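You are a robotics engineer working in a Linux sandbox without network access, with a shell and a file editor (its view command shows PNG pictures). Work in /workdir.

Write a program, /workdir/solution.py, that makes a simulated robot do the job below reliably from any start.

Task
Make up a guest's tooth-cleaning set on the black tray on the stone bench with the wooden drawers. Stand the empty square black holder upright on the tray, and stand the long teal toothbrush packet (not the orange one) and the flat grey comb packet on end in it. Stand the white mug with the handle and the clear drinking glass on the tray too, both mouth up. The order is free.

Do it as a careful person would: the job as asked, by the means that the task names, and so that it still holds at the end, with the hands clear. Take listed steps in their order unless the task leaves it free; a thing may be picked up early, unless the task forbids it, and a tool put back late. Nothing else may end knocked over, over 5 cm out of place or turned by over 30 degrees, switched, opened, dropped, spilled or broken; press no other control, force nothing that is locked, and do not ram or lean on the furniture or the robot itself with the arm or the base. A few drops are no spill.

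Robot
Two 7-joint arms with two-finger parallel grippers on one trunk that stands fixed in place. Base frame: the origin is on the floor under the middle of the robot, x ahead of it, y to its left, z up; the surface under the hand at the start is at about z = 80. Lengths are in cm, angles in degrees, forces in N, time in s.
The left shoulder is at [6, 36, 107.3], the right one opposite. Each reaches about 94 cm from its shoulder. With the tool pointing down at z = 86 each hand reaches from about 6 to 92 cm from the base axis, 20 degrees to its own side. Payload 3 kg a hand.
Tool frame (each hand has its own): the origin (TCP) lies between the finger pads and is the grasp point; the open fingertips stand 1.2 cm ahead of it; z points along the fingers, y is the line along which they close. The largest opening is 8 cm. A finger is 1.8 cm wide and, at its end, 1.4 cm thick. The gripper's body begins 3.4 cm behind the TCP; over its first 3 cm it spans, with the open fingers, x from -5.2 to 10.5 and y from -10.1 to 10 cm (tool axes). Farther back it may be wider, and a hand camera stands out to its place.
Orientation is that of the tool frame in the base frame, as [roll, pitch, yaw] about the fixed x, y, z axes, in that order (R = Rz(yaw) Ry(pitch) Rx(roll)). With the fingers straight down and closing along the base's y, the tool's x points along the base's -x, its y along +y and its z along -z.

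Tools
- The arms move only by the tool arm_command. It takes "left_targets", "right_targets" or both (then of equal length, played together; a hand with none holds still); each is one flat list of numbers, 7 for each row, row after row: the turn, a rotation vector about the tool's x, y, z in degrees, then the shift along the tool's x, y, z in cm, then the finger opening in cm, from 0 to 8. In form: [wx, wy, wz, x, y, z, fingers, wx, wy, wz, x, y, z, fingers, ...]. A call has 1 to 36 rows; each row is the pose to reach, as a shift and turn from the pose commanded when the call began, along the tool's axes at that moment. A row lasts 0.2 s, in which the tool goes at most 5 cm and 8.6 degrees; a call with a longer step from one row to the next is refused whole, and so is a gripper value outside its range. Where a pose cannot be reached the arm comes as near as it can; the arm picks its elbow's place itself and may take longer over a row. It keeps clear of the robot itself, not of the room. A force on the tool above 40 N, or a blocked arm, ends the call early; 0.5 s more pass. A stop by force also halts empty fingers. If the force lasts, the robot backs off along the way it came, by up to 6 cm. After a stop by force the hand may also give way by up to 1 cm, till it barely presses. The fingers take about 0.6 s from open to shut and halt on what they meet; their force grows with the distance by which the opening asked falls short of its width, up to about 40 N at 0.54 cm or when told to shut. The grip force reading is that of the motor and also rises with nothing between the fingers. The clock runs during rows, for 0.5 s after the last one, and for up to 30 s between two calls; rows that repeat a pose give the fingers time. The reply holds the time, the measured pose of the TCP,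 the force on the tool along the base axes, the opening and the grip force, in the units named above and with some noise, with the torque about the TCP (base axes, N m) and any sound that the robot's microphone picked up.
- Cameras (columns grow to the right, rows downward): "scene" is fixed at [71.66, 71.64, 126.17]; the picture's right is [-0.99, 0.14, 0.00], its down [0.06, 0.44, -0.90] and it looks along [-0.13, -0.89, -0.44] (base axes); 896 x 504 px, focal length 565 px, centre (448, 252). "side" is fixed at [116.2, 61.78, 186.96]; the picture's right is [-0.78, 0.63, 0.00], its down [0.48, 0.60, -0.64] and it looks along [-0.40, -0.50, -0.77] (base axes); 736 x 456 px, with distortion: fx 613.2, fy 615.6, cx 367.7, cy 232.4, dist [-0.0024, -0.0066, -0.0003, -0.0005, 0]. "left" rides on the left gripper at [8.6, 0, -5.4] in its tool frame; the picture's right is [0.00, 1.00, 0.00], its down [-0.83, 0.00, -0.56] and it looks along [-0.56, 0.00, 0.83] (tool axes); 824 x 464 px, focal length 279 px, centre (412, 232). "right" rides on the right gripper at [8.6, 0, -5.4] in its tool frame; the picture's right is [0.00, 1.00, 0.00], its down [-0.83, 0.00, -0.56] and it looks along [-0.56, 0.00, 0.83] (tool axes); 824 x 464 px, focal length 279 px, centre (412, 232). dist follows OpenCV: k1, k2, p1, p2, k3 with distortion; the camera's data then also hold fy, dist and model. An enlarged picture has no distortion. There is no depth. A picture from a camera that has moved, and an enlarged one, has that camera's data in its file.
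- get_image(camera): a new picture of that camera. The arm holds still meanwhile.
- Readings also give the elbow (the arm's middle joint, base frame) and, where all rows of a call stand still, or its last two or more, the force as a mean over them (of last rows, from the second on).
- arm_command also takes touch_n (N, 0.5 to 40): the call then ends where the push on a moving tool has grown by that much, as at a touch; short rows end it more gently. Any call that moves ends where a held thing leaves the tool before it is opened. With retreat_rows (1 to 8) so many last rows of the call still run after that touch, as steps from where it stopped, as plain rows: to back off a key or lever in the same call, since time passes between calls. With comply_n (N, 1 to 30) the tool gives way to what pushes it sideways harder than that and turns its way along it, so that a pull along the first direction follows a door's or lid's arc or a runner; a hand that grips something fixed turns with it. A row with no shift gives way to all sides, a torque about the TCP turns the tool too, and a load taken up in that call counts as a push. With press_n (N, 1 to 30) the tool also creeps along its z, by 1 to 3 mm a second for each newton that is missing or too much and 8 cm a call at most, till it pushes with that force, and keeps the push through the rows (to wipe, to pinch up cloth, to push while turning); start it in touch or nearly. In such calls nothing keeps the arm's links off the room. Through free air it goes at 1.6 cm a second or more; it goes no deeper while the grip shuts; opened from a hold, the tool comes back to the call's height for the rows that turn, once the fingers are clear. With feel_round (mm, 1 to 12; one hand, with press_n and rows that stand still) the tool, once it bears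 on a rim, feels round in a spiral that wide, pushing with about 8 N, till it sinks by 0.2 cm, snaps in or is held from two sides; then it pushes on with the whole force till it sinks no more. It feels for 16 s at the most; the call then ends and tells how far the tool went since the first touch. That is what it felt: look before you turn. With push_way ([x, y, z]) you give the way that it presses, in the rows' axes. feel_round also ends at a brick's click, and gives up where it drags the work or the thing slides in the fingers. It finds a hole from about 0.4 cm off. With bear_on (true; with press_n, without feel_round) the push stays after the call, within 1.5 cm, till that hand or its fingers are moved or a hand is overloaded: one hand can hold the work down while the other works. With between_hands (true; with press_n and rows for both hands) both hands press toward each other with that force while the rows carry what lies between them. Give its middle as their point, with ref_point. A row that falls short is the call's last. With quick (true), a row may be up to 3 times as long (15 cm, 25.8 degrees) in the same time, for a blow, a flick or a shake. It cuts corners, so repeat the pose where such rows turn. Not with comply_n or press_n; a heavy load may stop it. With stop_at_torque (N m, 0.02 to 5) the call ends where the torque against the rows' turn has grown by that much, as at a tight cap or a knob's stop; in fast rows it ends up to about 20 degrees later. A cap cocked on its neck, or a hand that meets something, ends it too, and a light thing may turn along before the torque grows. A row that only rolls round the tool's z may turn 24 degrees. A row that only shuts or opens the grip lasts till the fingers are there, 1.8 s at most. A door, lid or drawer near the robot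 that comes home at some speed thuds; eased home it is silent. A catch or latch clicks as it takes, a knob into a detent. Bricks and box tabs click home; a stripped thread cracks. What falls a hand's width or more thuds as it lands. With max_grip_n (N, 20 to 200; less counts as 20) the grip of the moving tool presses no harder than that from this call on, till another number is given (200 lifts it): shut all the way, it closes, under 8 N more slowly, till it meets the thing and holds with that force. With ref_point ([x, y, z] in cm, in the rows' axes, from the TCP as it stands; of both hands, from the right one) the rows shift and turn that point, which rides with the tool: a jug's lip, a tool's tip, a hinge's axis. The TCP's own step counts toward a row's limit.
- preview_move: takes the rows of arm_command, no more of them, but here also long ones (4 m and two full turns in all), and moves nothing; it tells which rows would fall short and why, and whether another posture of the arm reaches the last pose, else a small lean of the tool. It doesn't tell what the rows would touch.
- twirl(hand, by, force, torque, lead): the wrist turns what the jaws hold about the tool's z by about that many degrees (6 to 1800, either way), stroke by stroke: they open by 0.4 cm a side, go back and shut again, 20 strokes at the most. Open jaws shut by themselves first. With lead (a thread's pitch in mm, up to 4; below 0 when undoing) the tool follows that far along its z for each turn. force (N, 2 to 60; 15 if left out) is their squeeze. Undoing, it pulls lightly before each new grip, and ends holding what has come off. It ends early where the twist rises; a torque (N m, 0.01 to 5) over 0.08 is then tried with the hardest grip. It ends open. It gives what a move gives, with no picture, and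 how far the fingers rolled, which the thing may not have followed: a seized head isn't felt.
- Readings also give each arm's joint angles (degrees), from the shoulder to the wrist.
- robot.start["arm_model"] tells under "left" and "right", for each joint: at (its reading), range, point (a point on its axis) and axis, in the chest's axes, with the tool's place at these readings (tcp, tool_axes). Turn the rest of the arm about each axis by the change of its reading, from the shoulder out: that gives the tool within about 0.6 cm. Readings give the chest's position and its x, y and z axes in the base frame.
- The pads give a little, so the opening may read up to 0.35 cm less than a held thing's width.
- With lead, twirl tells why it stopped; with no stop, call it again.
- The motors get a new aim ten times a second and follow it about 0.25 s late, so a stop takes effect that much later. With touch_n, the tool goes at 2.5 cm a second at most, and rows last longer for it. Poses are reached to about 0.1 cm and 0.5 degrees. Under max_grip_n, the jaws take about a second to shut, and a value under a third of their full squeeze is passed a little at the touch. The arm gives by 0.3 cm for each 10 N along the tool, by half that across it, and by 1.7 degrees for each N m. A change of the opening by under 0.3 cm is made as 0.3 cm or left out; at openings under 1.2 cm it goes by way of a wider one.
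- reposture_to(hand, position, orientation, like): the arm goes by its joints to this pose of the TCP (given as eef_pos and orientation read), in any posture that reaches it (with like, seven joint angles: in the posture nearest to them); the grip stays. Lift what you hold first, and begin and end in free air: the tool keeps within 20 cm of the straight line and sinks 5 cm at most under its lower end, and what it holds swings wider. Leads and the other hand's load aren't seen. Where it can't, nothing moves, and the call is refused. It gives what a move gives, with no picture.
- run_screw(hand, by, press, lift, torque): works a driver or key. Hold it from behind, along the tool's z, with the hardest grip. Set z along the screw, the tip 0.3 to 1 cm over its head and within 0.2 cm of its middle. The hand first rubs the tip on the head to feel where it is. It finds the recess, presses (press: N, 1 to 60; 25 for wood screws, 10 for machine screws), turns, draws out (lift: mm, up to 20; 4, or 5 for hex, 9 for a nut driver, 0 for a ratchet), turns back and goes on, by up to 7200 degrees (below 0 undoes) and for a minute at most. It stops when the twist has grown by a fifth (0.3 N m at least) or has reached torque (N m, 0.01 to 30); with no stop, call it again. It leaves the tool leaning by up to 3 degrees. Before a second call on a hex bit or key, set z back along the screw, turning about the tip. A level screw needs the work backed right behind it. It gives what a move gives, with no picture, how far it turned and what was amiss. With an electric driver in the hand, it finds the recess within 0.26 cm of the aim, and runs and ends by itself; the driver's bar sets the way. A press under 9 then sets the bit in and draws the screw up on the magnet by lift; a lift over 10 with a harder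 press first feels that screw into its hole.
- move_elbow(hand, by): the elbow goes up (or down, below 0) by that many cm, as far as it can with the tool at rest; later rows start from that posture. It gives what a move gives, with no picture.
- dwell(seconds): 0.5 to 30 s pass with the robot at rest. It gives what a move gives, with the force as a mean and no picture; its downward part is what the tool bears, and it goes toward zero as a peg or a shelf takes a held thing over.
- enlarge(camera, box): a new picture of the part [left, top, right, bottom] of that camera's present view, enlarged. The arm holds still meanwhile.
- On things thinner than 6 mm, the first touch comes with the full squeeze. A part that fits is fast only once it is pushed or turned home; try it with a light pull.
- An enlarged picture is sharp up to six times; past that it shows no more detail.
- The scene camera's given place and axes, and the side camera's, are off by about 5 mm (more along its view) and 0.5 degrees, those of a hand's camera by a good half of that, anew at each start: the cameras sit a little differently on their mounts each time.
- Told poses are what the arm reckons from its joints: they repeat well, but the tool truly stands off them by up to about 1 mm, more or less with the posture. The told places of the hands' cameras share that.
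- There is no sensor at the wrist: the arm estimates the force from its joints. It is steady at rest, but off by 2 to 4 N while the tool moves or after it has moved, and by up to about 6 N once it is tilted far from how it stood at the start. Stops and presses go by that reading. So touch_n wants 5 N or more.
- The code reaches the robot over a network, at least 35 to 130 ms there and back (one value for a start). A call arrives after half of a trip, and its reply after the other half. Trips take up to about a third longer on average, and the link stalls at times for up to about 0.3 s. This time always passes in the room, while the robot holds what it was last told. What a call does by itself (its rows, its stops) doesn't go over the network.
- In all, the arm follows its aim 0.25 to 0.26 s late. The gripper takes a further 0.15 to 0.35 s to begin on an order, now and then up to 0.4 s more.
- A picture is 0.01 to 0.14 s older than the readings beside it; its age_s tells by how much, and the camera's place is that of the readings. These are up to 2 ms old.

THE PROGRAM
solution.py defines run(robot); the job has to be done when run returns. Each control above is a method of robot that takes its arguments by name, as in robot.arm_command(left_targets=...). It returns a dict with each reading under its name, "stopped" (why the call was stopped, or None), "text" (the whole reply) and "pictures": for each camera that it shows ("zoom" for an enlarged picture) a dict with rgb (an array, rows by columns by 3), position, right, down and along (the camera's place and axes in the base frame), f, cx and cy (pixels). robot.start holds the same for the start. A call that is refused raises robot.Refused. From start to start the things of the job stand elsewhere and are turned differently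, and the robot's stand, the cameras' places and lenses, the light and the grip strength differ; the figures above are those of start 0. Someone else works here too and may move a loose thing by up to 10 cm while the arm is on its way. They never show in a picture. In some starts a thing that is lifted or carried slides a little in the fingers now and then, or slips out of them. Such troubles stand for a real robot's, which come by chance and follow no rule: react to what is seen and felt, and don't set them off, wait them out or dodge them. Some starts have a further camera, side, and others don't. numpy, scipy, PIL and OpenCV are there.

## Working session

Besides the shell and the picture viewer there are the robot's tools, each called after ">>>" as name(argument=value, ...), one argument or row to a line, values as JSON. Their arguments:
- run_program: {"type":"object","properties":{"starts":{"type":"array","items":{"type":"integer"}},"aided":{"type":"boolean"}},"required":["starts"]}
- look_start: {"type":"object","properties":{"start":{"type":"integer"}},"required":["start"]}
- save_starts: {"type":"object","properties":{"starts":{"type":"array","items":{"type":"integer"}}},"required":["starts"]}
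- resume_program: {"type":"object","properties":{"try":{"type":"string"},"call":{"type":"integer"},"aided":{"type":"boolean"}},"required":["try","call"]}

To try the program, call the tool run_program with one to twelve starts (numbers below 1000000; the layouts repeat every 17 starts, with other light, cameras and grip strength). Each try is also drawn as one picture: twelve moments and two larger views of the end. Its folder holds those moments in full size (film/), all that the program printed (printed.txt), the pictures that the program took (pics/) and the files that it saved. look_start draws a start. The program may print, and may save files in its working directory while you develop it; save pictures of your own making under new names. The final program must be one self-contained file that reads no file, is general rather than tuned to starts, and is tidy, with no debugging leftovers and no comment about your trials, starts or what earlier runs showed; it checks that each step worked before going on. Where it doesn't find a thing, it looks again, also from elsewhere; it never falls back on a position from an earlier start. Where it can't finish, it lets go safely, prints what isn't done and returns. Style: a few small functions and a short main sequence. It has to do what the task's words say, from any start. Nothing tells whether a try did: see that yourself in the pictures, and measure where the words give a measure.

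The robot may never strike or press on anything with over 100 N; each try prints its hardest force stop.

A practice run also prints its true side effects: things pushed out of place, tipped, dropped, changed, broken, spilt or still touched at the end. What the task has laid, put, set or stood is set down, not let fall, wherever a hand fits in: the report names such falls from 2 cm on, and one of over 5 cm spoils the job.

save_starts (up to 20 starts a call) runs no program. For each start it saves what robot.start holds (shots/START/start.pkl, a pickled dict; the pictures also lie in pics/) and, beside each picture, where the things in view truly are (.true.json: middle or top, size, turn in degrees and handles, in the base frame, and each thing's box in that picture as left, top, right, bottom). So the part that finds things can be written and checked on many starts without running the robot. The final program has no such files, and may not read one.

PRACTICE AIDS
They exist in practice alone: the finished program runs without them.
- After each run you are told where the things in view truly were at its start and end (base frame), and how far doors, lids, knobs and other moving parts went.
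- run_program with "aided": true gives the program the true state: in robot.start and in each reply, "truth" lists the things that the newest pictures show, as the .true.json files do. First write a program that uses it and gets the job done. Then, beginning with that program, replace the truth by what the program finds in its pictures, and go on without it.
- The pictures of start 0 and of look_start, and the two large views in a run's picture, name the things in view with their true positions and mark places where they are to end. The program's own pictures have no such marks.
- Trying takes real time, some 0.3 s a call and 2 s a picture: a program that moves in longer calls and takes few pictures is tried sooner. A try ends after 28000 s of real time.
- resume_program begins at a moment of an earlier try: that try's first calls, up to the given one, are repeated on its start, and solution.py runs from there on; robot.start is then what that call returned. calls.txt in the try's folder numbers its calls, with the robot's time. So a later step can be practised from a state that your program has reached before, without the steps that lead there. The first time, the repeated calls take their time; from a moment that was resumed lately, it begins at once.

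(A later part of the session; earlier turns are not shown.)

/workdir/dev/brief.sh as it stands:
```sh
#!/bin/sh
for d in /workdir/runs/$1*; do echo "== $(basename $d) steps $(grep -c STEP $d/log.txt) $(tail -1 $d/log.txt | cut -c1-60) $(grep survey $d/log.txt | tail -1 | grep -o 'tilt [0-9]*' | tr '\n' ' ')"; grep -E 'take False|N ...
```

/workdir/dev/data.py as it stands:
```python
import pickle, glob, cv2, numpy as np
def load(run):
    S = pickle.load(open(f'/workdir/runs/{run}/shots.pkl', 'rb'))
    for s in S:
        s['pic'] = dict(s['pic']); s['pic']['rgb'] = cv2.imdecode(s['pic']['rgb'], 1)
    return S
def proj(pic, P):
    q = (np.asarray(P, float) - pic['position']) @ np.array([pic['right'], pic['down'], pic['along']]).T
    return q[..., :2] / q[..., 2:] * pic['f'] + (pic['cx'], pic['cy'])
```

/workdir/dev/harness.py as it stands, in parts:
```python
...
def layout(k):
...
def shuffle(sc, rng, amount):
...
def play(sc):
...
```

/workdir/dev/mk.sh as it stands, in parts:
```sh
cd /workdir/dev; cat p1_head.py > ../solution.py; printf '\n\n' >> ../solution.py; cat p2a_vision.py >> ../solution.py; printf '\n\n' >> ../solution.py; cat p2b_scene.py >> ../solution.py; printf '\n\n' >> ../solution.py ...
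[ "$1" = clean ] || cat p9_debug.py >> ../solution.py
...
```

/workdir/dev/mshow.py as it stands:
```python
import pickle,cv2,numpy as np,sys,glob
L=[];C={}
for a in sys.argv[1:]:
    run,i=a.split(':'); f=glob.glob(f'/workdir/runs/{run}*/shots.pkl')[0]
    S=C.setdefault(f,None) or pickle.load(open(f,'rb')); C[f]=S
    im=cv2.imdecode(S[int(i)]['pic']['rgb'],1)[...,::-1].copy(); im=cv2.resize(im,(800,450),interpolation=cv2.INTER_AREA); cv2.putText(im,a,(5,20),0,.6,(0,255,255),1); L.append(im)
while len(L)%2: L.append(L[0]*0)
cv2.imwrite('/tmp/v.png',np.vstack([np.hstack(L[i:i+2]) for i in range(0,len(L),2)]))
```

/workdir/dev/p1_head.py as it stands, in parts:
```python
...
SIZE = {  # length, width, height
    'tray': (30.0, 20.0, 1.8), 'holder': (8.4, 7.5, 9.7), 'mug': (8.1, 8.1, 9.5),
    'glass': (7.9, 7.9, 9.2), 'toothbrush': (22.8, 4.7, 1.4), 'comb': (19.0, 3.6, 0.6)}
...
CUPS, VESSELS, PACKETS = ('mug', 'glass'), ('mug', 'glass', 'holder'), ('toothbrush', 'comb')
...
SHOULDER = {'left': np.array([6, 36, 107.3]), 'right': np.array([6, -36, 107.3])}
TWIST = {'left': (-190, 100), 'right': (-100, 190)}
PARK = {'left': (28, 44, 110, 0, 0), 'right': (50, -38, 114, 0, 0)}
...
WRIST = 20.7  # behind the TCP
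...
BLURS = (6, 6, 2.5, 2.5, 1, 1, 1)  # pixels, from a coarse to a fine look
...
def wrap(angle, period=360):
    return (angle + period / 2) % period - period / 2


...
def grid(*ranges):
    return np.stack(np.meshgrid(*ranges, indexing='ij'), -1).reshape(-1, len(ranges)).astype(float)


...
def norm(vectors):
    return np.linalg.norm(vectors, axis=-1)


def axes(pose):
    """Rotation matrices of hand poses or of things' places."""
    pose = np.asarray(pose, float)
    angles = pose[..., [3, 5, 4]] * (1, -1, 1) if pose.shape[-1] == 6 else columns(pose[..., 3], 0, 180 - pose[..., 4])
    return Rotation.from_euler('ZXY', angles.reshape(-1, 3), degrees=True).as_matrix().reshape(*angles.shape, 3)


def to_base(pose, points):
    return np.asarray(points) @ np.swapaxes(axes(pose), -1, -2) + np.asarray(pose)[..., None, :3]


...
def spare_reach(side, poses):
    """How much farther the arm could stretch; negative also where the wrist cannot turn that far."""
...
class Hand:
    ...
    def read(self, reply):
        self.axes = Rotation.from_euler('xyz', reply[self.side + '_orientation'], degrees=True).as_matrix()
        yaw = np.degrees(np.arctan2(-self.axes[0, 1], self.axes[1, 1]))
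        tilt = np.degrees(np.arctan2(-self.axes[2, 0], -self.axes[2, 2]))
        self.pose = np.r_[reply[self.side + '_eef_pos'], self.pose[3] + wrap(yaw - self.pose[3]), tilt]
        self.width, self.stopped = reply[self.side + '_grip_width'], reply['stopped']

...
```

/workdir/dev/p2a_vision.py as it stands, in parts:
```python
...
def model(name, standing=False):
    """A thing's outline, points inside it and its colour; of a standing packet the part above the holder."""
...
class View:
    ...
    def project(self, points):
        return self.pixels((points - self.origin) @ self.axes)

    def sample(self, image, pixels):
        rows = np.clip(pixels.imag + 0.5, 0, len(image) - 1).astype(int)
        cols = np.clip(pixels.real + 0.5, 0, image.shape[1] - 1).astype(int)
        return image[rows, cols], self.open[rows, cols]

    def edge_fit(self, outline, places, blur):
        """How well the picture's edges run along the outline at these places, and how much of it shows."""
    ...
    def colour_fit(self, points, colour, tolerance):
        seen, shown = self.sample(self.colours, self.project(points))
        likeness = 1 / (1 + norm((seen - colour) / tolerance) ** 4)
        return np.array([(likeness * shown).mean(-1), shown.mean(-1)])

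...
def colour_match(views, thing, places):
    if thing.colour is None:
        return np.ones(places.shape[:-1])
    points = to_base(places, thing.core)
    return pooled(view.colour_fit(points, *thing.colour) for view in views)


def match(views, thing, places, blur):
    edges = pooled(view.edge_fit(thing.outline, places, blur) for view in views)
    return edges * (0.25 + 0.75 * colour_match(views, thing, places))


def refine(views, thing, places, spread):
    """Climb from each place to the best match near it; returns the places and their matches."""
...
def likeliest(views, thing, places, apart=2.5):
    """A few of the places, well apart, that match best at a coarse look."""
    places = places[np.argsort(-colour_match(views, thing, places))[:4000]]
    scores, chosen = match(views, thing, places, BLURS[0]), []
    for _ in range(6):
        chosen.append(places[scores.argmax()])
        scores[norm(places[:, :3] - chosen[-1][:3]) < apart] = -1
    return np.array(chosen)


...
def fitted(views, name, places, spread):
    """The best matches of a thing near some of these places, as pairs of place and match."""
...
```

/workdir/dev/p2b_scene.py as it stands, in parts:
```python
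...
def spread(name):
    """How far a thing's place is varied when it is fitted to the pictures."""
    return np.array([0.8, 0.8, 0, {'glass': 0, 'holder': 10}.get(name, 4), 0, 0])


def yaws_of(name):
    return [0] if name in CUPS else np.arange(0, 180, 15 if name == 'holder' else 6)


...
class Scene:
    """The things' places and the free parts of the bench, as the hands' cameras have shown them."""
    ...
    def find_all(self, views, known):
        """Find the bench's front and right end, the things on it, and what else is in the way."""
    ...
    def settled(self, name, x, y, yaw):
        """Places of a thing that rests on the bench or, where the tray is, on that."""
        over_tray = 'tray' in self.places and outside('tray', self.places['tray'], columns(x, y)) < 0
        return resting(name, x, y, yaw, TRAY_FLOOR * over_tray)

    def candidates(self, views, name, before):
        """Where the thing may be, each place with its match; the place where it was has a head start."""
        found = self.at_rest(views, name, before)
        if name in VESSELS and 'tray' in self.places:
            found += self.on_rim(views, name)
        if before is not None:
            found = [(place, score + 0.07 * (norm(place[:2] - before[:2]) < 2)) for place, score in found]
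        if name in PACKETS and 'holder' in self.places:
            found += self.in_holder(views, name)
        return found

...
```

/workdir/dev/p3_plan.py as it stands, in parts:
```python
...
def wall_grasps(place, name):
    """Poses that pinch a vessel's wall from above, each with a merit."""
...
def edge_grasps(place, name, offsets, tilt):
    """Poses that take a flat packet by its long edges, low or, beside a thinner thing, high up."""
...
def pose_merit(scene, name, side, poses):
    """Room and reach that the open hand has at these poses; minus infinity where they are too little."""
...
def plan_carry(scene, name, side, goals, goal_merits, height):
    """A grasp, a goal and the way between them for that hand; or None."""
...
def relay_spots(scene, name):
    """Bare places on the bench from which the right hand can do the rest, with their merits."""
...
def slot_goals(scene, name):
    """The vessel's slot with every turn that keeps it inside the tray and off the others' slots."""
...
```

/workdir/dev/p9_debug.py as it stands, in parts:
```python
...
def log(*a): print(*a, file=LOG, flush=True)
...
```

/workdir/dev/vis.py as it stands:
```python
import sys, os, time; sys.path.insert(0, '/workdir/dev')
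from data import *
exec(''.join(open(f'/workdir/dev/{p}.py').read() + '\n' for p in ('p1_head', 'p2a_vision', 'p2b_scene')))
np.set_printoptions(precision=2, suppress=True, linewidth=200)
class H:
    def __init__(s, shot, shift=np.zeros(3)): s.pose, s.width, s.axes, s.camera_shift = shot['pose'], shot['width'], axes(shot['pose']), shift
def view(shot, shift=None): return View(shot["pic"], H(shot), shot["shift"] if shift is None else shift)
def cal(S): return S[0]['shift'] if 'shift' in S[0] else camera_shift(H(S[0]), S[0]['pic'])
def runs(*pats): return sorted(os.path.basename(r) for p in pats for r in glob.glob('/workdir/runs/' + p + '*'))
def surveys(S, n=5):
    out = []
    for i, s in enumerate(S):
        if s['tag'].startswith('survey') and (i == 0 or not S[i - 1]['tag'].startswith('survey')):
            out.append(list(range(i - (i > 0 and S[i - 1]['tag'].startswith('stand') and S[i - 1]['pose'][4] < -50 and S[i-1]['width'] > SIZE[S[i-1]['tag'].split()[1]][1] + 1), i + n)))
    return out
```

```bash
cd /workdir/dev; sh brief.sh 020 200 6; tail -32 ../runs/020_start147/log.txt | cut -c1-200
```

```text
== 020_start136 steps 6 DONE [] tilt 87 tilt 93 
   lower 1.88
   lower 0.71
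   slant 39 19.5 95 -75.9
   slant 40 19.5 89 -70.4
== 020_start139 steps 7 DONE [] tilt 87 tilt 90 
   again 6 mug [0.03 0.28] MOVED
   take False 2.99 33.5
   slant 46 18.75 94 -76.0
   slant 47 18.75 90 -71.3
== 020_start140 steps 6 DONE [] tilt 86 tilt 95 
== 020_start141 steps 6 DONE [] tilt 88 tilt 94 
survey 13 53.0 -67.0 tr 0.33 1.2/0 BAD | ho 0.28 0.4/89 BAD | mu 0.36 0.5/0 | gl 0.40 0.2/0 | to 0.27 0.6/0 | co 0.32 0.4/0 13.3s
== 020_start142 steps 5 DONE [] tilt 86 tilt 93 
   lower 1.85
   lower 2.4
   slant 32 17.25 93 -76.1
   slant 33 17.0 89 -72.6
   lower 0.91
== 020_start143 steps 6 DONE [] tilt 88 tilt 93 
   slant 39 18.75 95 -76.2
   slant 40 18.5 90 -71.1
   slant 50 18.0 93 -76.3
   slant 51 18.0 89 -72.1
== 020_start144 steps 6 DONE [] tilt 88 tilt 92 
   again 5 mug [0.05 0.17] MOVED
   take False 2.97 31.3
   lower 0.98
== 020_start145 steps 7 DONE [] tilt 87 tilt 94 
   again 6 mug [0.03 0.24] MOVED
   take False 3.04 32.5
   slant 46 18.5 95 -75.9
   slant 47 18.25 90 -71.5
== 020_start146 steps 5 DONE [] tilt 88 tilt 93 
== 020_start147 steps 5 DONE [] tilt 56 tilt 64 
survey 5 53.0 -61.0 tr 0.32 0.6/0 | ho 0.27 0.4/0 | mu 0.31 0.4/3 | gl 0.45 0.3/0 | to 0.25 0.4/1 | co* 0.20 8.8/0 BAD 24.4s
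   lower 1.66
survey 29 53.0 -61.0 tr 0.23 0.4/0 | ho 0.21 0.9/89 BAD | mu 0.39 0.4/1 | gl 0.30 0.4/0 | to 0.36 0.4/1 | co 0.47 0.5/0 28.8s
   slant 32 17.0 93 -76.0
   slant 33 17.25 90 -72.9
survey 40 53.0 -61.0 tr 0.19 0.5/0 | ho 0.19 0.9/88 BAD | mu 0.23 0.3/2 | gl 0.27 0.4/0 | to* 0.45 0.7/0 tilt 53 | co 0.47 0.4/0 23.2s
== 020_start148 steps 5 DONE [] tilt 86 tilt 94 
survey 13 53.0 -73.0 tr 0.26 0.4/0 | ho 0.25 0.6/89 BAD | mu 0.35 0.4/1 | gl 0.39 0.1/0 | to 0.31 0.5/0 | co 0.31 0.4/0 18.2s
survey 21 53.0 -73.0 tr 0.25 0.3/0 | ho 0.30 0.5/90 BAD | mu 0.39 0.2/0 | gl 0.38 0.1/0 | to 0.31 0.4/0 | co 0.32 0.3/0 14.8s
   slant 32 16.0 90 -75.8
   slant 33 16.0 88 -74.0
== 020_start149 steps 6 DONE [] tilt 88 tilt 90 
survey 5 53.0 -66.0 tr 0.49 0.4/0 | ho 0.31 0.1/0 | mu 0.31 0.1/0 | gl 0.42 0.1/0 | to 0.21 13.8/6 BAD | co 0.35 0.1/0 17.1s
   again 6 mug [0.04 0.15] MOVED
   take False 2.99 35.3
survey 12 53.0 -66.0 tr 0.47 0.4/0 | ho 0.34 0.2/2 | mu 0.28 0.1/1 | gl 0.43 0.2/0 | to 0.20 13.9/5 BAD | co 0.35 0.1/0 32.6s
survey 20 53.0 -66.0 tr 0.33 0.2/0 | ho 0.34 0.2/1 | mu 0.36 0.2/1 | gl 0.43 0.2/0 | to 0.21 13.8/5 BAD | co 0.36 0.1/0 24.2s
   lower 1.71
   again 23 tray [0.27 0.26] [-0.09  0.08]
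   lower 0.23
survey 29 53.0 -61.0 tr 0.23 0.4/0 | ho 0.21 0.9/89 BAD | mu 0.39 0.4/1 | gl 0.30 0.4/0 | to 0.36 0.4/1 | co 0.47 0.5/0 28.8s
STEP stand_packet right toothbrush grasp [59.4 24.2 81.5  2.7 14. ] goal [ 61.6 -18.1 103.3 110.  -76. ] z 84.5 0.1s
   again 29 toothbrush [0.37 0.32] [-0.16 -0.29]
   again 30 toothbrush [0.35 0.27] [-0.1  -0.27]
   lower 0.02
   take True 4.6 190.0
   again 31 holder [0.16 0.19] [-0.44 -0.52]
   slant 32 17.0 93 -76.0
   slant 33 17.25 90 -72.9
   lower 0.04
   lower 0.36
survey 40 53.0 -61.0 tr 0.19 0.5/0 | ho 0.19 0.9/88 BAD | mu 0.23 0.3/2 | gl 0.27 0.4/0 | to* 0.45 0.7/0 tilt 53 | co 0.47 0.4/0 23.2s
STEP stand_packet right comb grasp [57.6 16.  81.5 -0.4 14. ] goal [ 65.8 -24.   99.5  95.  -76. ] z 84.5 0.0s
   again 40 comb [0.43 0.24] [-0.42 -0.12]
   again 41 comb [0.35 0.16] [-0.17 -0.09]
   lower -0.09
   take True 3.47 256.1
   again 42 holder [0.13 0.16] [-0.52 -0.4 ]
   slant 43 15.25 90 -75.9
   lower 0.06
   move failed right [ 53.82 -41.42 100.65 166.71 -76.3 ] [ 53.8 -41.5  97.2 167.6 -76.8] None ['right hand out of reach, approached as far as the arm can: row 1 (row 1: joint 5 at its end (1 is at th
   lower 3.43
   slant 44 15.25 89 -74.8
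   lower -0.0
   move failed right [ 54.1  -41.39 100.5  167.28 -75.7 ] [ 53.8 -41.5  97.2 167.6 -76.8] None ['right hand out of reach, approached as far as the arm can: row 4 (row 4: joint 5 at its end (1 is at th
   move failed right [ 53.95 -41.15  99.61 166.81 -75.3 ] [ 53.8 -41.5  97.2 167.6 -76.8] None ['right hand out of reach, approached as far as the arm can: row 5 (row 5: joint 5 at its end (1 is at th
   move failed right [ 53.93 -41.07  99.25 166.81 -75.3 ] [ 53.8 -41.5  97.2 167.6 -76.8] None ['right hand out of reach, approached as far as the arm can: row 3 (row 3: joint 5 at its end (1 is at th
   lower 2.03
survey 51 53.0 -61.0 tr 0.22 0.4/1 | ho 0.20 0.3/1 | mu 0.24 0.4/0 | gl 0.24 0.4/0 | to* 0.28 0.8/0 tilt 56 | co* 0.48 0.3/0 tilt 64 16.4s
DONE []
```

View /workdir/runs/020_start147/film.png

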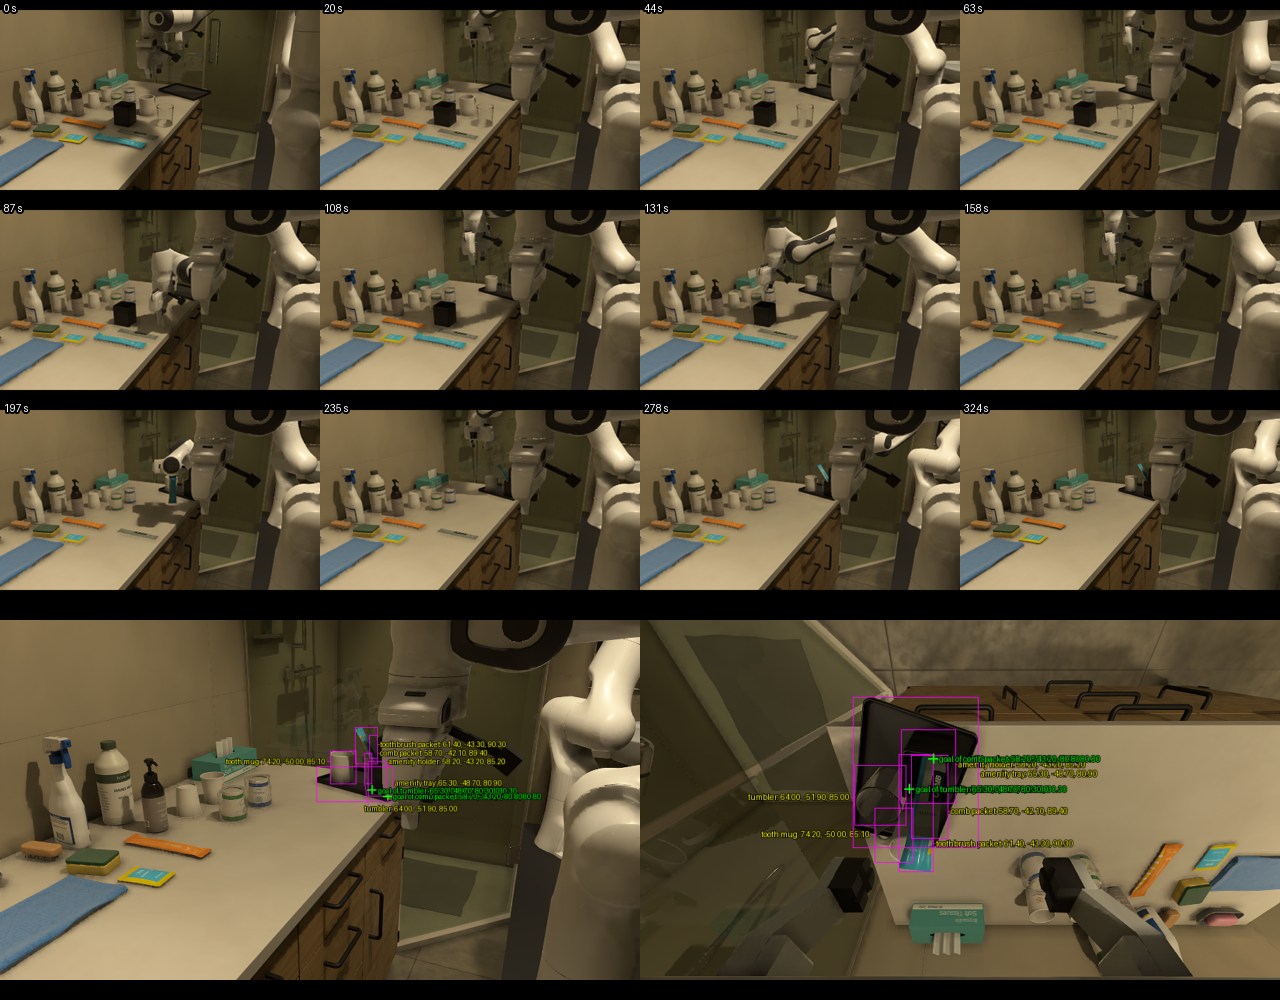

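```bash
cd /workdir/dev; export OMP_NUM_THREADS=1; grep -h "move failed" ../runs/01[4-9]*/log.txt ../runs/02*/log.txt | cut -c1-175 | sed 's/right hand out of reach, approached as far as the arm can//' | head -40; cat > t9.py <<'E'
exec(open('/workdir/dev/vis.py').read())
import re
R=[]
for run in runs('014','015','018','019','020'):
    L=open(f'/workdir/runs/{run}/log.txt').read().split('\n'); S=pickle.load(open(f'/workdir/runs/{run}/shots.pkl','rb'))
    idx=[i for i,l in enumerate(L) if l.startswith('STEP carry right holder')]
    if not idx: continue
    i=idx[-1]; g=np.array(re.search(r'goal \[(.*?)\]',L[i]).group(1).split(),float)
    sv=[l for l in L[i:] if l.startswith('survey')]
    tr=S[int(sv[0].split()[1])-1]['places']['holder']
    errs=[re.search(r'ho [\d.]+ ([\d.]+)/(\d+)',l) for l in sv[:2]]; errs=[(float(m.group(1)),int(m.group(2))) for m in errs if m]
    R.append((norm(g[:2]-tr[:2]),abs(wrap(g[3]-tr[3],180)),*errs[0],*errs[-1]))
    if R[-1][0]>0.6 or R[-1][1]>5 or max(e[0] for e in errs)>0.6 or max(e[1] for e in errs)>5: print(run,(g[:2]-tr[:2]).round(2),np.array(R[-1]))
R=np.array(R); print(len(R),np.percentile(R,[50,90],axis=0))
E
python t9.py
```

```text
   move failed right [ 59.35  -3.57 111.23  67.36 -45.8 ] [ 58.  10. 113.   0.  -5.] None [': row 13 (row 13: the arm 
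   move failed right [ 62.98 -38.73  92.39 -32.    -0.  ] [ 74.1  -2.2  92.4 -30.6  -0.1] stopped in row 3 (right hand): the held thing left the tool; the commanded pose is no
   move failed right [ 75.94 -12.63  92.41   0.3    0.2 ] [ 75.9 -12.7  92.4   0.3   0.1] stopped in row 5 (right hand): the held thing left the tool; the commanded pose is no
   move failed right [70.68 -5.52 92.64  6.98 24.3 ] [ 60.1 -33.7  92.7  20.   24.1] stopped in row 9 (right hand): the held thing left the tool; the commanded pose is now the
   move failed right [ 74.88 -33.38  92.26  -0.     0.5 ] [ 75.5 -35.9  92.3   0.    0.3] stopped in row 11 (right hand): the held thing left the tool; the commanded pose is n
   move failed right [ 82.5  -28.24  92.37   2.4   11.8 ] [ 83.1 -31.9  92.4  -0.3  11.8] dropped on purpose []
   move failed right [ 66.05 -30.96  92.39  -0.1    0.1 ] [ 69.9 -47.2  92.2  -0.3   0.1] dropped on purpose []
   move failed right [ 72.37 -40.51  92.34  11.8    0.3 ] [ 69.3 -54.3  92.4  19.7   0.2] dropped on purpose []
   move failed right [ 74.92 -27.33  92.84  -0.1    0.2 ] [ 77.7 -16.6  92.4 -15.6   0.2] stopped in row 8 (right hand): the held thing left the tool; the commanded pose is no
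   move failed right [ 76.35 -30.35  92.39 -30.1    0.2 ] [ 78.2 -34.7  92.4 -40.1   0.2] dropped on purpose []
   move failed right [ 56.92 -21.74  92.63 114.5    0.1 ] [ 53.6 -27.   92.6 119.6   0.1] dropped on purpose []
   move failed right [ 66.11 -27.06  92.06   1.8   -0.  ] [ 73.1 -40.9  92.1   0.    0.2] dropped on purpose []
   move failed right [ 64.19 -14.72  92.21  -2.1   -0.6 ] [ 68.6 -31.8  92.2   0.   -0.3] dropped on purpose []
   move failed right [ 62.85 -54.1   92.5   29.82  12.3 ] [ 62.6 -58.2  92.6  29.8  11.9] dropped on purpose []
   move failed right [ 64.43 -34.42  92.47 -59.4   -0.1 ] [  59.2  -51.2   92.5 -100.2    0. ] dropped on purpose []
   move failed right [ 63.4  -13.91  92.27  -0.1   -0.1 ] [ 68.5 -28.1  92.2   0.2   0.1] dropped on purpose []
   move failed right [ 65.65 -11.72  92.23  -0.2    0.1 ] [ 68.6 -28.3  92.2  -0.3   0.1] dropped on purpose []
   move failed right [64.44 -5.35 92.15 -0.2   0.2 ] [62.3  7.4 92.2 -0.3  0.1] stopped in row 8 (right hand): the held thing left the tool; the commanded pose is now the []
   move failed right [ 69.94 -11.48  92.57 -28.06  11.8 ] [ 70.1 -19.7  92.6 -59.9  12.2] dropped on purpose []
   move failed right [ 63.84 -23.77 109.04 107.65 -76.11] [ 60.2 -39.3 109.   98.4 -76. ] dropped on purpose []
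   move failed right [ 61.97 -23.98 103.36  80.01 -76.1 ] [ 61.8 -24.  103.3  80.  -76. ] dropped on purpose []
   move failed right [ 60.15  -1.08  97.7   49.42 -26.9 ] [ 61.5  -8.6 103.3 110.  -76. ] dropped on purpose []
   move failed right [ 65.53 -21.8   92.66 111.    -0.  ] [ 59.7 -44.3  92.6 129.7   0.1] stopped in row 14 (right hand): the held thing left the tool; the commanded pose is n
   move failed right [57.64  5.2  86.79  9.12  5.7 ] [ 65.7 -21.9  99.5 110.  -76. ] dropped on purpose []
   move failed right [ 65.21 -14.34  92.58  14.36  23.9 ] [ 60.8 -23.9  92.6  19.8  23.8] stopped in row 15 (right hand): the held thing left the tool; the commanded pose is n
   move failed right [ 57.89  -7.52 108.99 124.12 -75.9 ] [ 57.3 -15.8 109.  119.6 -76. ] dropped on purpose []
   move failed right [ 69.08 -15.46  88.74  92.7    1.9 ] [ 70.4 -14.4 103.3 110.  -76. ] dropped on purpose []
   move failed right [58.26  0.73 88.33 18.8   0.4 ] [ 64.1 -21.7  99.5 125.  -76. ] dropped on purpose []
   move failed left [ 70.55   9.28  85.6  -43.5   -0.  ] [ 67.9  -6.   85.6 -89.9  -0.2] dropped on purpose []
   move failed right [ 77.46 -29.17  92.51   2.7    0.3 ] [ 71.8 -12.9  92.4  34.4   0. ] stopped in row 6 (right hand): the held thing left the tool; the commanded pose is no
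   move failed right [ 62.43  -5.44  94.01  51.12 -23.2 ] [ 63.3 -19.2  99.5 125.  -76. ] dropped on purpose []
   move failed right [ 59.88  -5.35  99.5  110.   -75.9 ] [ 59.9  -5.4  99.5 110.  -76. ] dropped on purpose []
   move failed right [74.64 -9.68 92.53  3.32 12.3 ] [ 62.6 -58.2  92.5  30.   12.2] stopped in row 6 (right hand): the held thing left the tool; the commanded pose is now the
   move failed right [ 69.84 -22.55  92.63  13.2    0.1 ] [ 62.7 -58.2  92.6  30.1   0. ] stopped in row 10 (right hand): the held thing left the tool; the commanded pose is n
   move failed right [ 68.4  -17.65  92.52  -4.59  12.4 ] [ 57.9 -46.7  92.6 -10.   11.9] stopped in row 13 (right hand): the held thing left the tool; the commanded pose is n
   move failed right [57.35 16.41 86.18  7.8   8.3 ] [57.5 21.  84.4  0.1 14. ] stopped in row 14 (right hand): the held thing left the tool; the commanded pose is now th []
   move failed right [ 53.82 -41.42 100.65 166.71 -76.3 ] [ 53.8 -41.5  97.2 167.6 -76.8] None [': row 1 (row 1: joint
   move failed right [ 54.1  -41.39 100.5  167.28 -75.7 ] [ 53.8 -41.5  97.2 167.6 -76.8] None [': row 4 (row 4: joint
   move failed right [ 53.95 -41.15  99.61 166.81 -75.3 ] [ 53.8 -41.5  97.2 167.6 -76.8] None [': row 5 (row 5: joint
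   move failed right [ 53.93 -41.07  99.25 166.81 -75.3 ] [ 53.8 -41.5  97.2 167.6 -76.8] None [': row 3 (row 3: joint
018_start126 [-0.1  0.5] [ 0.51 90.    0.3   0.    0.3   0.  ]
019_start136 [ -9.3 -48.1] [48.99 39.    0.1   0.    0.1   0.  ]
020_start147 [0.  0.1] [ 0.1  0.   0.9 89.   0.9 88. ]
020_start148 [0.1 0.5] [ 0.51 90.    0.2   1.    0.2   1.  ]
56 [[0.2  0.   0.2  1.   0.2  0.  ]
 [0.39 1.   0.4  1.   0.4  1.  ]]
```

```bash
cd /workdir/dev; export OMP_NUM_THREADS=1; grep -E "survey|STEP" ../runs/020_start149/log.txt | cut -c1-170; grep -E "survey|STEP" ../runs/020_start147/log.txt | cut -c1-170 | head -6; python mshow.py 020_start149:0 020_start149:2 020_start147:0 020_start147:2
```

```text
survey 5 53.0 -66.0 tr 0.49 0.4/0 | ho 0.31 0.1/0 | mu 0.31 0.1/0 | gl 0.42 0.1/0 | to 0.21 13.8/6 BAD | co 0.35 0.1/0 17.1s
STEP carry right mug grasp [ 76.1 -12.7  88.1   0.4   0. ] goal [ 78.3 -48.6  85.2 160.    0. ] z 89.0 2.6s
survey 12 53.0 -66.0 tr 0.47 0.4/0 | ho 0.34 0.2/2 | mu 0.28 0.1/1 | gl 0.43 0.2/0 | to 0.20 13.9/5 BAD | co 0.35 0.1/0 32.6s
STEP carry right mug grasp [ 72.3 -13.8  88.1   0.7   0. ] goal [ 78.3 -48.6  85.2 160.    0. ] z 89.0 2.1s
survey 20 53.0 -66.0 tr 0.33 0.2/0 | ho 0.34 0.2/1 | mu 0.36 0.2/1 | gl 0.43 0.2/0 | to 0.21 13.8/5 BAD | co 0.36 0.1/0 24.2s
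STEP carry right glass grasp [59.4  1.  87.8  0.   0. ] goal [ 67.6 -51.4  85.    0.    0. ] z 88.9 1.8s
survey 28 53.0 -66.0 tr 0.32 0.2/0 | ho 0.34 0.2/0 | mu 0.35 0.3/0 | gl 0.37 0.2/0 | to 0.21 13.9/5 BAD | co 0.38 0.2/0 11.3s
STEP carry right holder grasp [72.2  3.  88.3 89.7  0. ] goal [ 63.3 -41.8  85.2  40.    0. ] z 89.1 0.8s
survey 36 53.0 -66.0 tr 0.29 0.2/0 | ho 0.27 0.1/1 | mu 0.35 0.2/1 | gl 0.28 0.2/0 | to 0.33 0.4/1 | co 0.44 0.2/0 16.4s
STEP stand_packet right toothbrush grasp [59.5 19.  81.5  0.6 14. ] goal [ 61.1 -22.1 103.3 125.  -76. ] z 84.5 0.0s
survey 47 53.0 -66.0 tr 0.26 0.2/0 | ho 0.25 0.1/0 | mu 0.27 0.2/0 | gl 0.21 0.1/0 | to* 0.40 0.1/0 tilt 88 | co 0.50 0.1/0 24.3s
STEP stand_packet right comb grasp [58.  11.1 81.5 -0.2 14. ] goal [ 66.2 -21.9  99.5 110.  -76. ] z 84.5 0.0s
survey 58 53.0 -66.0 tr 0.26 0.1/0 | ho 0.22 0.1/0 | mu 0.28 0.2/0 | gl 0.21 0.2/0 | to* 0.29 0.3/0 tilt 88 | co* 0.24 0.7/0 tilt 90 26.1s
survey 5 53.0 -61.0 tr 0.32 0.6/0 | ho 0.27 0.4/0 | mu 0.31 0.4/3 | gl 0.45 0.3/0 | to 0.25 0.4/1 | co* 0.20 8.8/0 BAD 24.4s
STEP carry right mug grasp [73.4 -9.9 88.1 32.   0. ] goal [ 73.9 -48.   85.2 250.    0. ] z 89.0 2.2s
survey 13 53.0 -61.0 tr 0.24 0.5/0 | ho 0.30 0.4/0 | mu 0.39 0.4/1 | gl 0.44 0.3/0 | to 0.24 0.4/1 | co 0.31 0.5/0 16.6s
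STEP carry right glass grasp [57.6  5.4 87.8  0.   0. ] goal [ 63.7 -52.1  85.    0.    0. ] z 88.9 0.7s
survey 21 53.0 -61.0 tr 0.23 0.5/0 | ho 0.30 0.4/0 | mu 0.38 0.4/1 | gl 0.35 0.4/0 | to 0.23 0.4/1 | co 0.35 0.5/0 25.6s
STEP carry right holder grasp [75.6  4.2 88.3  0.3 12. ] goal [ 58.2 -43.1  85.2 170.    0. ] z 89.1 1.0s
```

View /tmp/v.png

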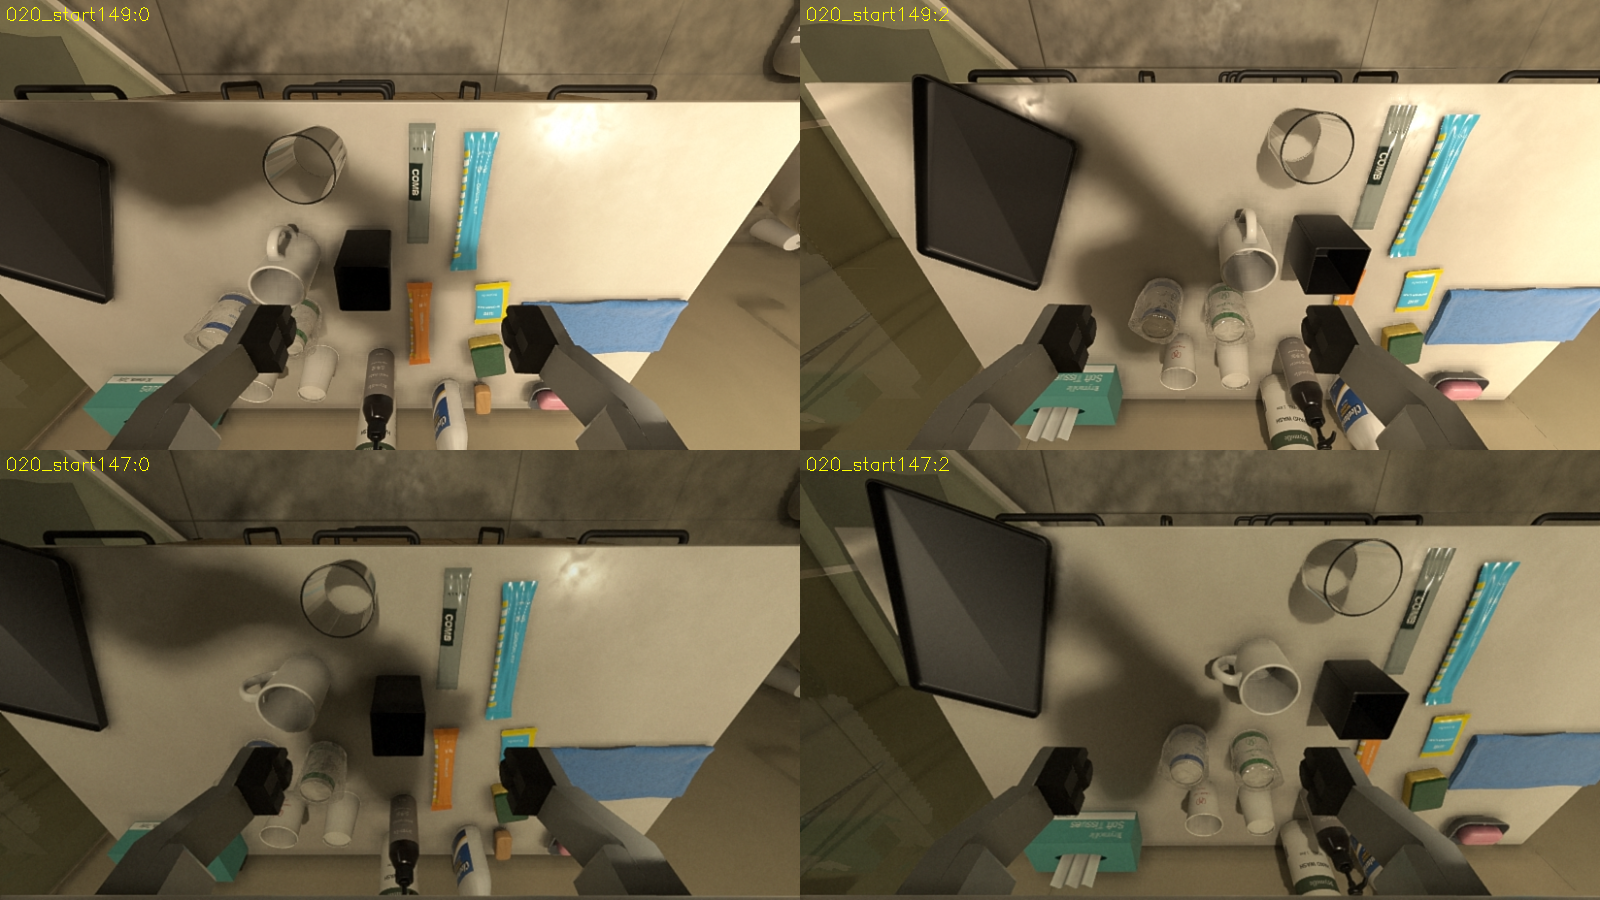

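```bash
cd /workdir/dev; export OMP_NUM_THREADS=1; cat > t10.py <<'E'
exec(open('/workdir/dev/vis.py').read())
for run,name in (('020_start149','toothbrush'),('020_start147','comb')):
    S=load(run); sc=Scene({}); g=surveys(S)[0]; V=[view(S[i]) for i in g]; sc.find_all(V,{}); tr=S[g[-1]]['places'][name]; th=model(name)
    print(run,'true',tr,'found',sc.places[name])
    P,s=refine(V,th,tr[None].repeat(2,0),spread(name)*.4); print(' refined true',P[0],s,'colour',colour_match(V,th,P),'coarse',match(V,th,P,6))
    for v in V: print('   view',v.edge_fit(th.outline,P[:1],1).ravel(),v.colour_fit(to_base(P[:1],th.core),*th.colour).ravel(), np.median(v.sample(v.colours,v.project(to_base(P[0],th.core)))[0],0))
    step=1.5; area = grid(np.arange(sc.front + 1, sc.front + 34, step), np.arange(sc.end + 1, 45, step), yaws_of(name)); A=sc.settled(name,*area.T)
    c=colour_match(V,th,A); near=(norm(A[:,:2]-tr[:2])<1.5)&(abs(wrap(A[:,3]-tr[3],180))<5); print(' colour rank',[(c>x).sum() for x in c[near]], 'coarse',match(V,th,A[near],6))
    L=likeliest(V,th,A); print(np.c_[L[:,[0,1,3]],match(V,th,L,6),colour_match(V,th,L)])
    print(np.array([np.r_[p[[0,1,3]],s] for p,s in fitted(V,name,L,spread(name))]))
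E
python t10.py
```

```text
020_start149 true [68.  19.  80.7  0.   0.   0. ] found [68.15 19.05 80.7   0.6   0.    0.  ]
 refined true [68.15 19.04 80.7   0.71  0.    0.  ] [0.22 0.21] colour [0.65 0.64] coarse [0.36 0.36]
   view [0.42 1.  ] [0.95 1.  ] [-0.08  0.64  0.2 ]
   view [0. 0.] [0. 0.] [-0.09 -0.01  0.  ]
   view [0.43 1.  ] [0.79 1.  ] [-0.06  0.55  0.18]
   view [0.09 0.5 ] [0.23 0.5 ] [0.   0.08 0.03]
   view [-0.01  0.44] [0.01 0.4 ] [-1.96 -0.06 -0.07]
 colour rank [np.int64(0), np.int64(22)] coarse [0.34 0.23]
[[ 67.5   19.     0.     0.34   0.55]
 [ 72.    20.5   18.     0.25   0.36]
 [ 81.    25.     0.     0.25   0.44]
 [ 64.5   19.     0.     0.23   0.39]
 [ 81.    22.    18.     0.23   0.54]
 [ 55.5   29.5  108.     0.17   0.25]]
[[ 68.05  19.07   0.25   0.21]
 [ 72.92  20.83  16.69   0.11]
 [ 80.88  23.88   6.35   0.21]
 [ 64.41  19.16   0.87   0.15]
 [ 81.39  22.4   18.93   0.16]
 [ 55.39  29.41 107.93   0.08]]
020_start147 true [65.  16.  80.3  0.   0.   0. ] found [ 76.84 -52.44  80.7   70.99   0.     0.  ]
 refined true [64.49 15.95 80.3  -0.35  0.    0.  ] [0.33 0.33] colour [0.79 0.79] coarse [0.33 0.33]
   view [0.49 1.  ] [0.89 1.  ] [-0.29  0.06 -0.01]
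   view [0. 0.] [0. 0.] [-0.98  0.01  0.01]
   view [0.43 1.  ] [0.9 1. ] [-0.29  0.05 -0.01]
   view [0.17 0.53] [0.5  0.55] [-0.2   0.05  0.01]
   view [0.14 0.53] [0.01 0.2 ] [-1.88 -0.03 -0.06]
 colour rank [np.int64(23), np.int64(0), np.int64(116), np.int64(7)] coarse [0.21 0.27 0.1  0.17]
[[ 76.5  -52.5   72.     0.38   0.3 ]
 [ 54.   -45.    72.     0.34   0.26]
 [ 67.5  -49.5   72.     0.33   0.32]
 [ 63.   -48.    66.     0.32   0.28]
 [ 72.   -51.    72.     0.31   0.31]
 [ 58.5  -46.5   66.     0.3    0.27]]
[[ 76.81 -52.4   71.48   0.22]
 [ 53.17 -44.5   71.51   0.18]
 [ 67.43 -49.15  69.64   0.17]
 [ 61.79 -47.29  67.33   0.14]
 [ 71.17 -50.39  69.87   0.16]
 [ 58.39 -46.28  67.24   0.13]]
```

```bash
cd /workdir/dev; export OMP_NUM_THREADS=1; cat > ev_recall.py <<'E'
exec(open('/workdir/dev/vis.py').read())
from collections import defaultdict
def picks(places,scores,n,apart=2.5):
    scores=scores.copy(); ch=[]
    for _ in range(n):
        ch.append(places[scores.argmax()]); scores[norm(places[:,:3]-ch[-1][:3])<apart]=-1
    return np.array(ch)
R=defaultdict(list)
for run in runs('014','015','018','019','020')[int(sys.argv[1])::2]:
    S=load(run); G=surveys(S); G=[g for g in G if g[-1]<len(S)]
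    for k in sorted({0,max(0,len(G)-3),len(G)-1}):
        g=G[k]; V=[view(S[i]) for i in g]; last=S[g[-1]]; sc=Scene({}); sc.places={'tray':last['places']['tray']}
        bare = ndimage.binary_opening(np.any([v.bare(sc.cells) for v in V], 0), np.ones((3, 3)))
        sc.front = sc.cells[np.argmax(bare.sum(1) > 25), 0, 0] - 1; sc.end = sc.cells[0, np.argmax(bare.sum(0) > 8), 1] - 1
        for name in SIZE:
            if last['raw'][name]['tilt']>10 and abs(last['raw'][name]['tilt']-180)>10: continue
            tr=last['places'][name]; th=model(name); step=1 if name in CUPS else 1.5
            A=sc.settled(name,*grid(np.arange(sc.front + 1, sc.front + 34, step), np.arange(sc.end + 1, 45, step), yaws_of(name)).T)
            c=colour_match(V,th,A); o=np.argsort(-c)[:4000]; A,c=A[o],c[o]; m=match(V,th,A,6); row=[]
            for sco in (m,m*c,m*np.sqrt(c)):
                P=picks(A,sco,14); near=(norm(P[:,:2]-tr[:2])<2.6)&(abs(wrap(P[:,3]-tr[3],90 if name=='holder' else 180))<(999 if name in CUPS else 20))
                row.append(near.argmax() if near.any() else 99)
            R[name].append(row)
            if max(row)>3: print(run,k,name,row,flush=True)
for n,r in R.items(): r=np.array(r); print(n,len(r),'>0',(r>0).sum(0),'>2',(r>2).sum(0),'>5',(r>5).sum(0),'>9',(r>9).sum(0))
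E
(python ev_recall.py 0 > /tmp/r0.txt 2>&1 & python ev_recall.py 1 > /tmp/r1.txt 2>&1; wait); sed 's/np.int64//g' /tmp/r0.txt /tmp/r1.txt
```

```text
019_start130 7 glass [(5), (5), (5)]
tray 84 >0 [0 0 0] >2 [0 0 0] >5 [0 0 0] >9 [0 0 0]
holder 84 >0 [1 1 1] >2 [0 0 0] >5 [0 0 0] >9 [0 0 0]
mug 84 >0 [16 25 23] >2 [0 0 0] >5 [0 0 0] >9 [0 0 0]
glass 82 >0 [55 55 55] >2 [1 1 1] >5 [0 0 0] >9 [0 0 0]
toothbrush 57 >0 [0 0 0] >2 [0 0 0] >5 [0 0 0] >9 [0 0 0]
comb 57 >0 [5 0 0] >2 [1 0 0] >5 [0 0 0] >9 [0 0 0]
015_start62 0 comb [(5), (0), (0)]
019_start133 0 comb [(4), (0), (0)]
020_start147 0 comb [(6), (0), (0)]
tray 84 >0 [0 0 0] >2 [0 0 0] >5 [0 0 0] >9 [0 0 0]
holder 84 >0 [0 0 0] >2 [0 0 0] >5 [0 0 0] >9 [0 0 0]
mug 84 >0 [22 23 23] >2 [0 2 0] >5 [0 0 0] >9 [0 0 0]
glass 84 >0 [55 55 55] >2 [1 1 1] >5 [0 0 0] >9 [0 0 0]
toothbrush 55 >0 [0 0 0] >2 [0 0 0] >5 [0 0 0] >9 [0 0 0]
comb 56 >0 [8 0 1] >2 [5 0 0] >5 [1 0 0] >9 [0 0 0]
```

```bash
cd /workdir/dev; export OMP_NUM_THREADS=1; python - <<'E'
s=open('p2a_vision.py').read()
old=s[s.index("    places = places[np.argsort(-colour_match"):s.index("        chosen.append(places[scores.argmax()])")]
new='''    colours = colour_match(views, thing, places)
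    best = np.argsort(-colours)[:4000]
    places, chosen = places[best], []
    scores = match(views, thing, places, BLURS[0]) * np.sqrt(colours[best])
    for _ in range(8):
'''
s=s.replace(old,new); open('p2a_vision.py','w').write(s)
s=open('p2b_scene.py').read()
s=s.replace("score + 0.07 * (norm(place[:2] - before[:2]) < 2))","score + 0.07 / (1 + norm(place[:2] - before[:2]) ** 3 / 4))")
open('p2b_scene.py','w').write(s)
E
grep -n "0.07" p2b_scene.py; python - <<'E'
exec(open('/workdir/dev/vis.py').read())
D=pickle.load(open('slant_shots.pkl','rb')); R=[]
for run,L in D.items():
    for i,s in L[-1:]:
        p=s['pose']; f=p[:3]-WRIST*axes(p)[:,2]-SHOULDER['right']; R.append((p[3]-np.degrees(np.arctan2(f[1],f[0])),p[0],p[1],p[3],spare_reach('right',p),int(run.split('start')[1])))
R=np.array(R); R=R[np.argsort(-R[:,0])]; print(R[:14]); print(R[-4:])
E
```

```text
82:            found = [(place, score + 0.07 / (1 + norm(place[:2] - before[:2]) ** 3 / 4)) for place, score in found]
[[130.82  63.   -20.92 160.32  32.63 110.  ]
 [129.48  62.66 -21.22 159.47  33.17 127.  ]
 [128.64  77.53 -36.82 140.51  19.65  51.  ]
 [127.2   77.66 -37.01 139.31  19.49 102.  ]
 [126.94  77.7  -37.33 138.82  19.4  119.  ]
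 [123.31  63.23 -13.44 160.52  29.14  58.  ]
 [123.2   62.59 -13.54 160.7   29.74 109.  ]
 [119.91  60.   -52.92 120.09  33.48 124.  ]
 [119.35  60.22 -53.58 119.29  33.34 107.  ]
 [119.06  59.47 -52.3  120.38  34.39  56.  ]
 [116.65  62.15 -40.17 131.01  33.57  64.  ]
 [116.49  62.14 -40.02 131.01  33.52  47.  ]
 [115.93  63.99 -39.49 130.59  31.54 101.  ]
 [115.37  64.13 -39.28 130.31  31.31  50.  ]]
[[ 61.99  59.14 -26.47  91.34  17.25  63.  ]
 [ 60.74  59.03 -26.94  89.43  16.89  63.  ]
 [ 60.13  58.74 -26.07  89.72  16.76 114.  ]
 [ 50.51  65.81 -20.1   79.5    4.09  59.  ]]
```

```bash
cd /workdir/dev; export OMP_NUM_THREADS=1; sed -i "s/TWIST = {'left': (-190, 100), 'right': (-100, 190)}/TWIST = {'left': (-160, 100), 'right': (-100, 160)}/" p1_head.py; python - <<'E'
s=open('p2b_scene.py').read()
s=s.replace("""            found = [(place, score + 0.07 / (1 + norm(place[:2] - before[:2]) ** 3 / 4)) for place, score in found]""","""            found = [(place, score + 0.28 / (4 + norm(place[:2] - before[:2]) ** 3)) for place, score in found]""")
open('p2b_scene.py','w').write(s)
E
(python harness.py 0 17 > /tmp/h0.txt; python harness.py 1 68 >> /tmp/h0.txt) & (python harness.py 3 68 > /tmp/h1.txt); wait; cat /tmp/h0.txt /tmp/h1.txt | cut -c1-260
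```

```text
0 True muR glR hoR toL to!140>140 co!155>140 
1 True muR glR hoR toL to!125>120 co!125>120 
2 True muR glR hoR to!110>100 co!110>100 
3 True muR glR hoR toL to!110>120 co!125>120 
4 True muR glR hoR toL to!110>110 co!110>110 
5 True muR glR hoR to!110>120 co!110>120 
6 True muR glR hoR to!140>130 co!140>130 
7 True muR glR hoR toL to!140>160 co!155>160 
8 True muR glR hoR to!140>160 co!125>160 
9 True muR glR hoR toL to!125>120 co!140>120 
10 True muR glR hoR to!110>100 co!110>100 
11 True muR glR hoR to!95>80 co!95>80 
12 True glR muR hoR to!110>90 co!110>90 
13 True muR glR hoR to!110>130 co!110>130 
14 True glR muR hoR toL to!110>110 co!125>110 
15 True muR glR hoR toL to!110>120 co!125>120 
16 True muR glR hoR to!125>130 co!125>130 
bad 0 of 17 1.8s each
bad 0 of 68 1.9s each
7 False muR glL glL glL glL glL glL glL glL glL glL glL glL glL {'ho': [76, 13, 180], 'to': [68, 29, 0], 'co': [69, 16, 50], 'mu': [70, -12, 180], 'gl': [69, 2, 73], 'tr': [64, -19, 382]}
10 False muR glR hoR co!110>100 NO toothbrush {'ho': [61, -44, 190], 'to': [74, 32, 88], 'co': [61, -47, 0], 'mu': [76, -37, -80], 'gl': [71, -47, 270], 'tr': [70, -44, 203]}
bad 2 of 68 2.4s each
```

```bash
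cd /workdir/dev; export OMP_NUM_THREADS=1; cat > t11.py <<'E'
from harness import *
import harness
np.set_printoptions(precision=1,suppress=True,linewidth=200)
for i in (7,10):
    sc = layout(i % 17); shuffle(sc, np.random.default_rng(i), 3); print({n:p[[0,1,3]] for n,p in sc.places.items()})
    print(play(sc)); 
    if i==7:
        g,m=slot_goals(sc,'glass'); print(sc.slots,g[:1],len(g)); G,mm=wall_grasps(sc.places['glass'],'glass'); print(np.isfinite(pose_merit(sc,'glass','right',G)).sum())
        print({n:p[[0,1,3]] for n,p in sc.places.items()})
        print(plan_carry(sc,'glass','right',g,m,4.3),plan_carry(sc,'glass','right',g,m,12))
    else:
        sp,m=relay_spots(sc,'toothbrush'); print(len(sp),sp[:3]); G,mm=edge_grasps(sc.places['toothbrush'],'toothbrush',np.linspace(-9,9,13),0); print(np.isfinite(pose_merit(sc,'toothbrush','left',G)).sum())
E
python t11.py
```

```text
{'holder': array([ 76.,  13., 180.]), 'toothbrush': array([68., 29.,  0.]), 'comb': array([68.8, 15.6, 50.3]), 'mug': array([ 76.1,   1. , 180. ]), 'glass': array([58.2,  5.2, 73. ]), 'tray': array([ 63.8, -18.7, 382.5])}
(False, ['muR', 'glL', 'glL', 'glL', 'glL', 'glL', 'glL', 'glL', 'glL', 'glL', 'glL', 'glL', 'glL', 'glL'])
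{'mug': array([8.5, 3.6]), 'glass': array([-0. , -3.6]), 'holder': array([-8.1,  3.2])} [[ 65.2 -22.1  85.    0.    0.    0. ]] 36
90
{'holder': array([ 76.,  13., 180.]), 'toothbrush': array([68., 29.,  0.]), 'comb': array([68.8, 15.6, 50.3]), 'mug': array([ 70.3, -12.2, 180. ]), 'glass': array([  71.,    2., -107.]), 'tray': array([ 63.8, -18.7, 382.5])}
None (array([73.6, -0.8, 87.8, 43. ,  0. ]), array([[  71. ,    2. ,   96.6, -107. ,    0. ,    0. ],
       [  66.3,  -17.5,   96.6,  -77.1,    0. ,    0. ],
       [  66.1,  -18.2,   96.6,  -75.9,    0. ,    0. ],
       [  65.2,  -22.1,   96.6,  -70. ,    0. ,    0. ]]), array([ 65.2, -22.1,  85. , -70. ,   0. ,   0. ]))
{'holder': array([ 70.8,  -1.2, 179. ]), 'toothbrush': array([73.8, 31.5, 88.4]), 'comb': array([60. , 12.1, 43. ]), 'mug': array([  70.1,  -22. , -108.1]), 'glass': array([ 58.4, -24.8, 265.8]), 'tray': array([ 69.6, -43.9, 203. ])}
(False, ['muR', 'glR', 'hoR', 'co!110>100', 'NO toothbrush'])
10 [[63.   4.  80.7 90.   0.   0. ]
 [63.   2.  80.7 90.   0.   0. ]
 [65.   2.  80.7 90.   0.   0. ]]
0
```

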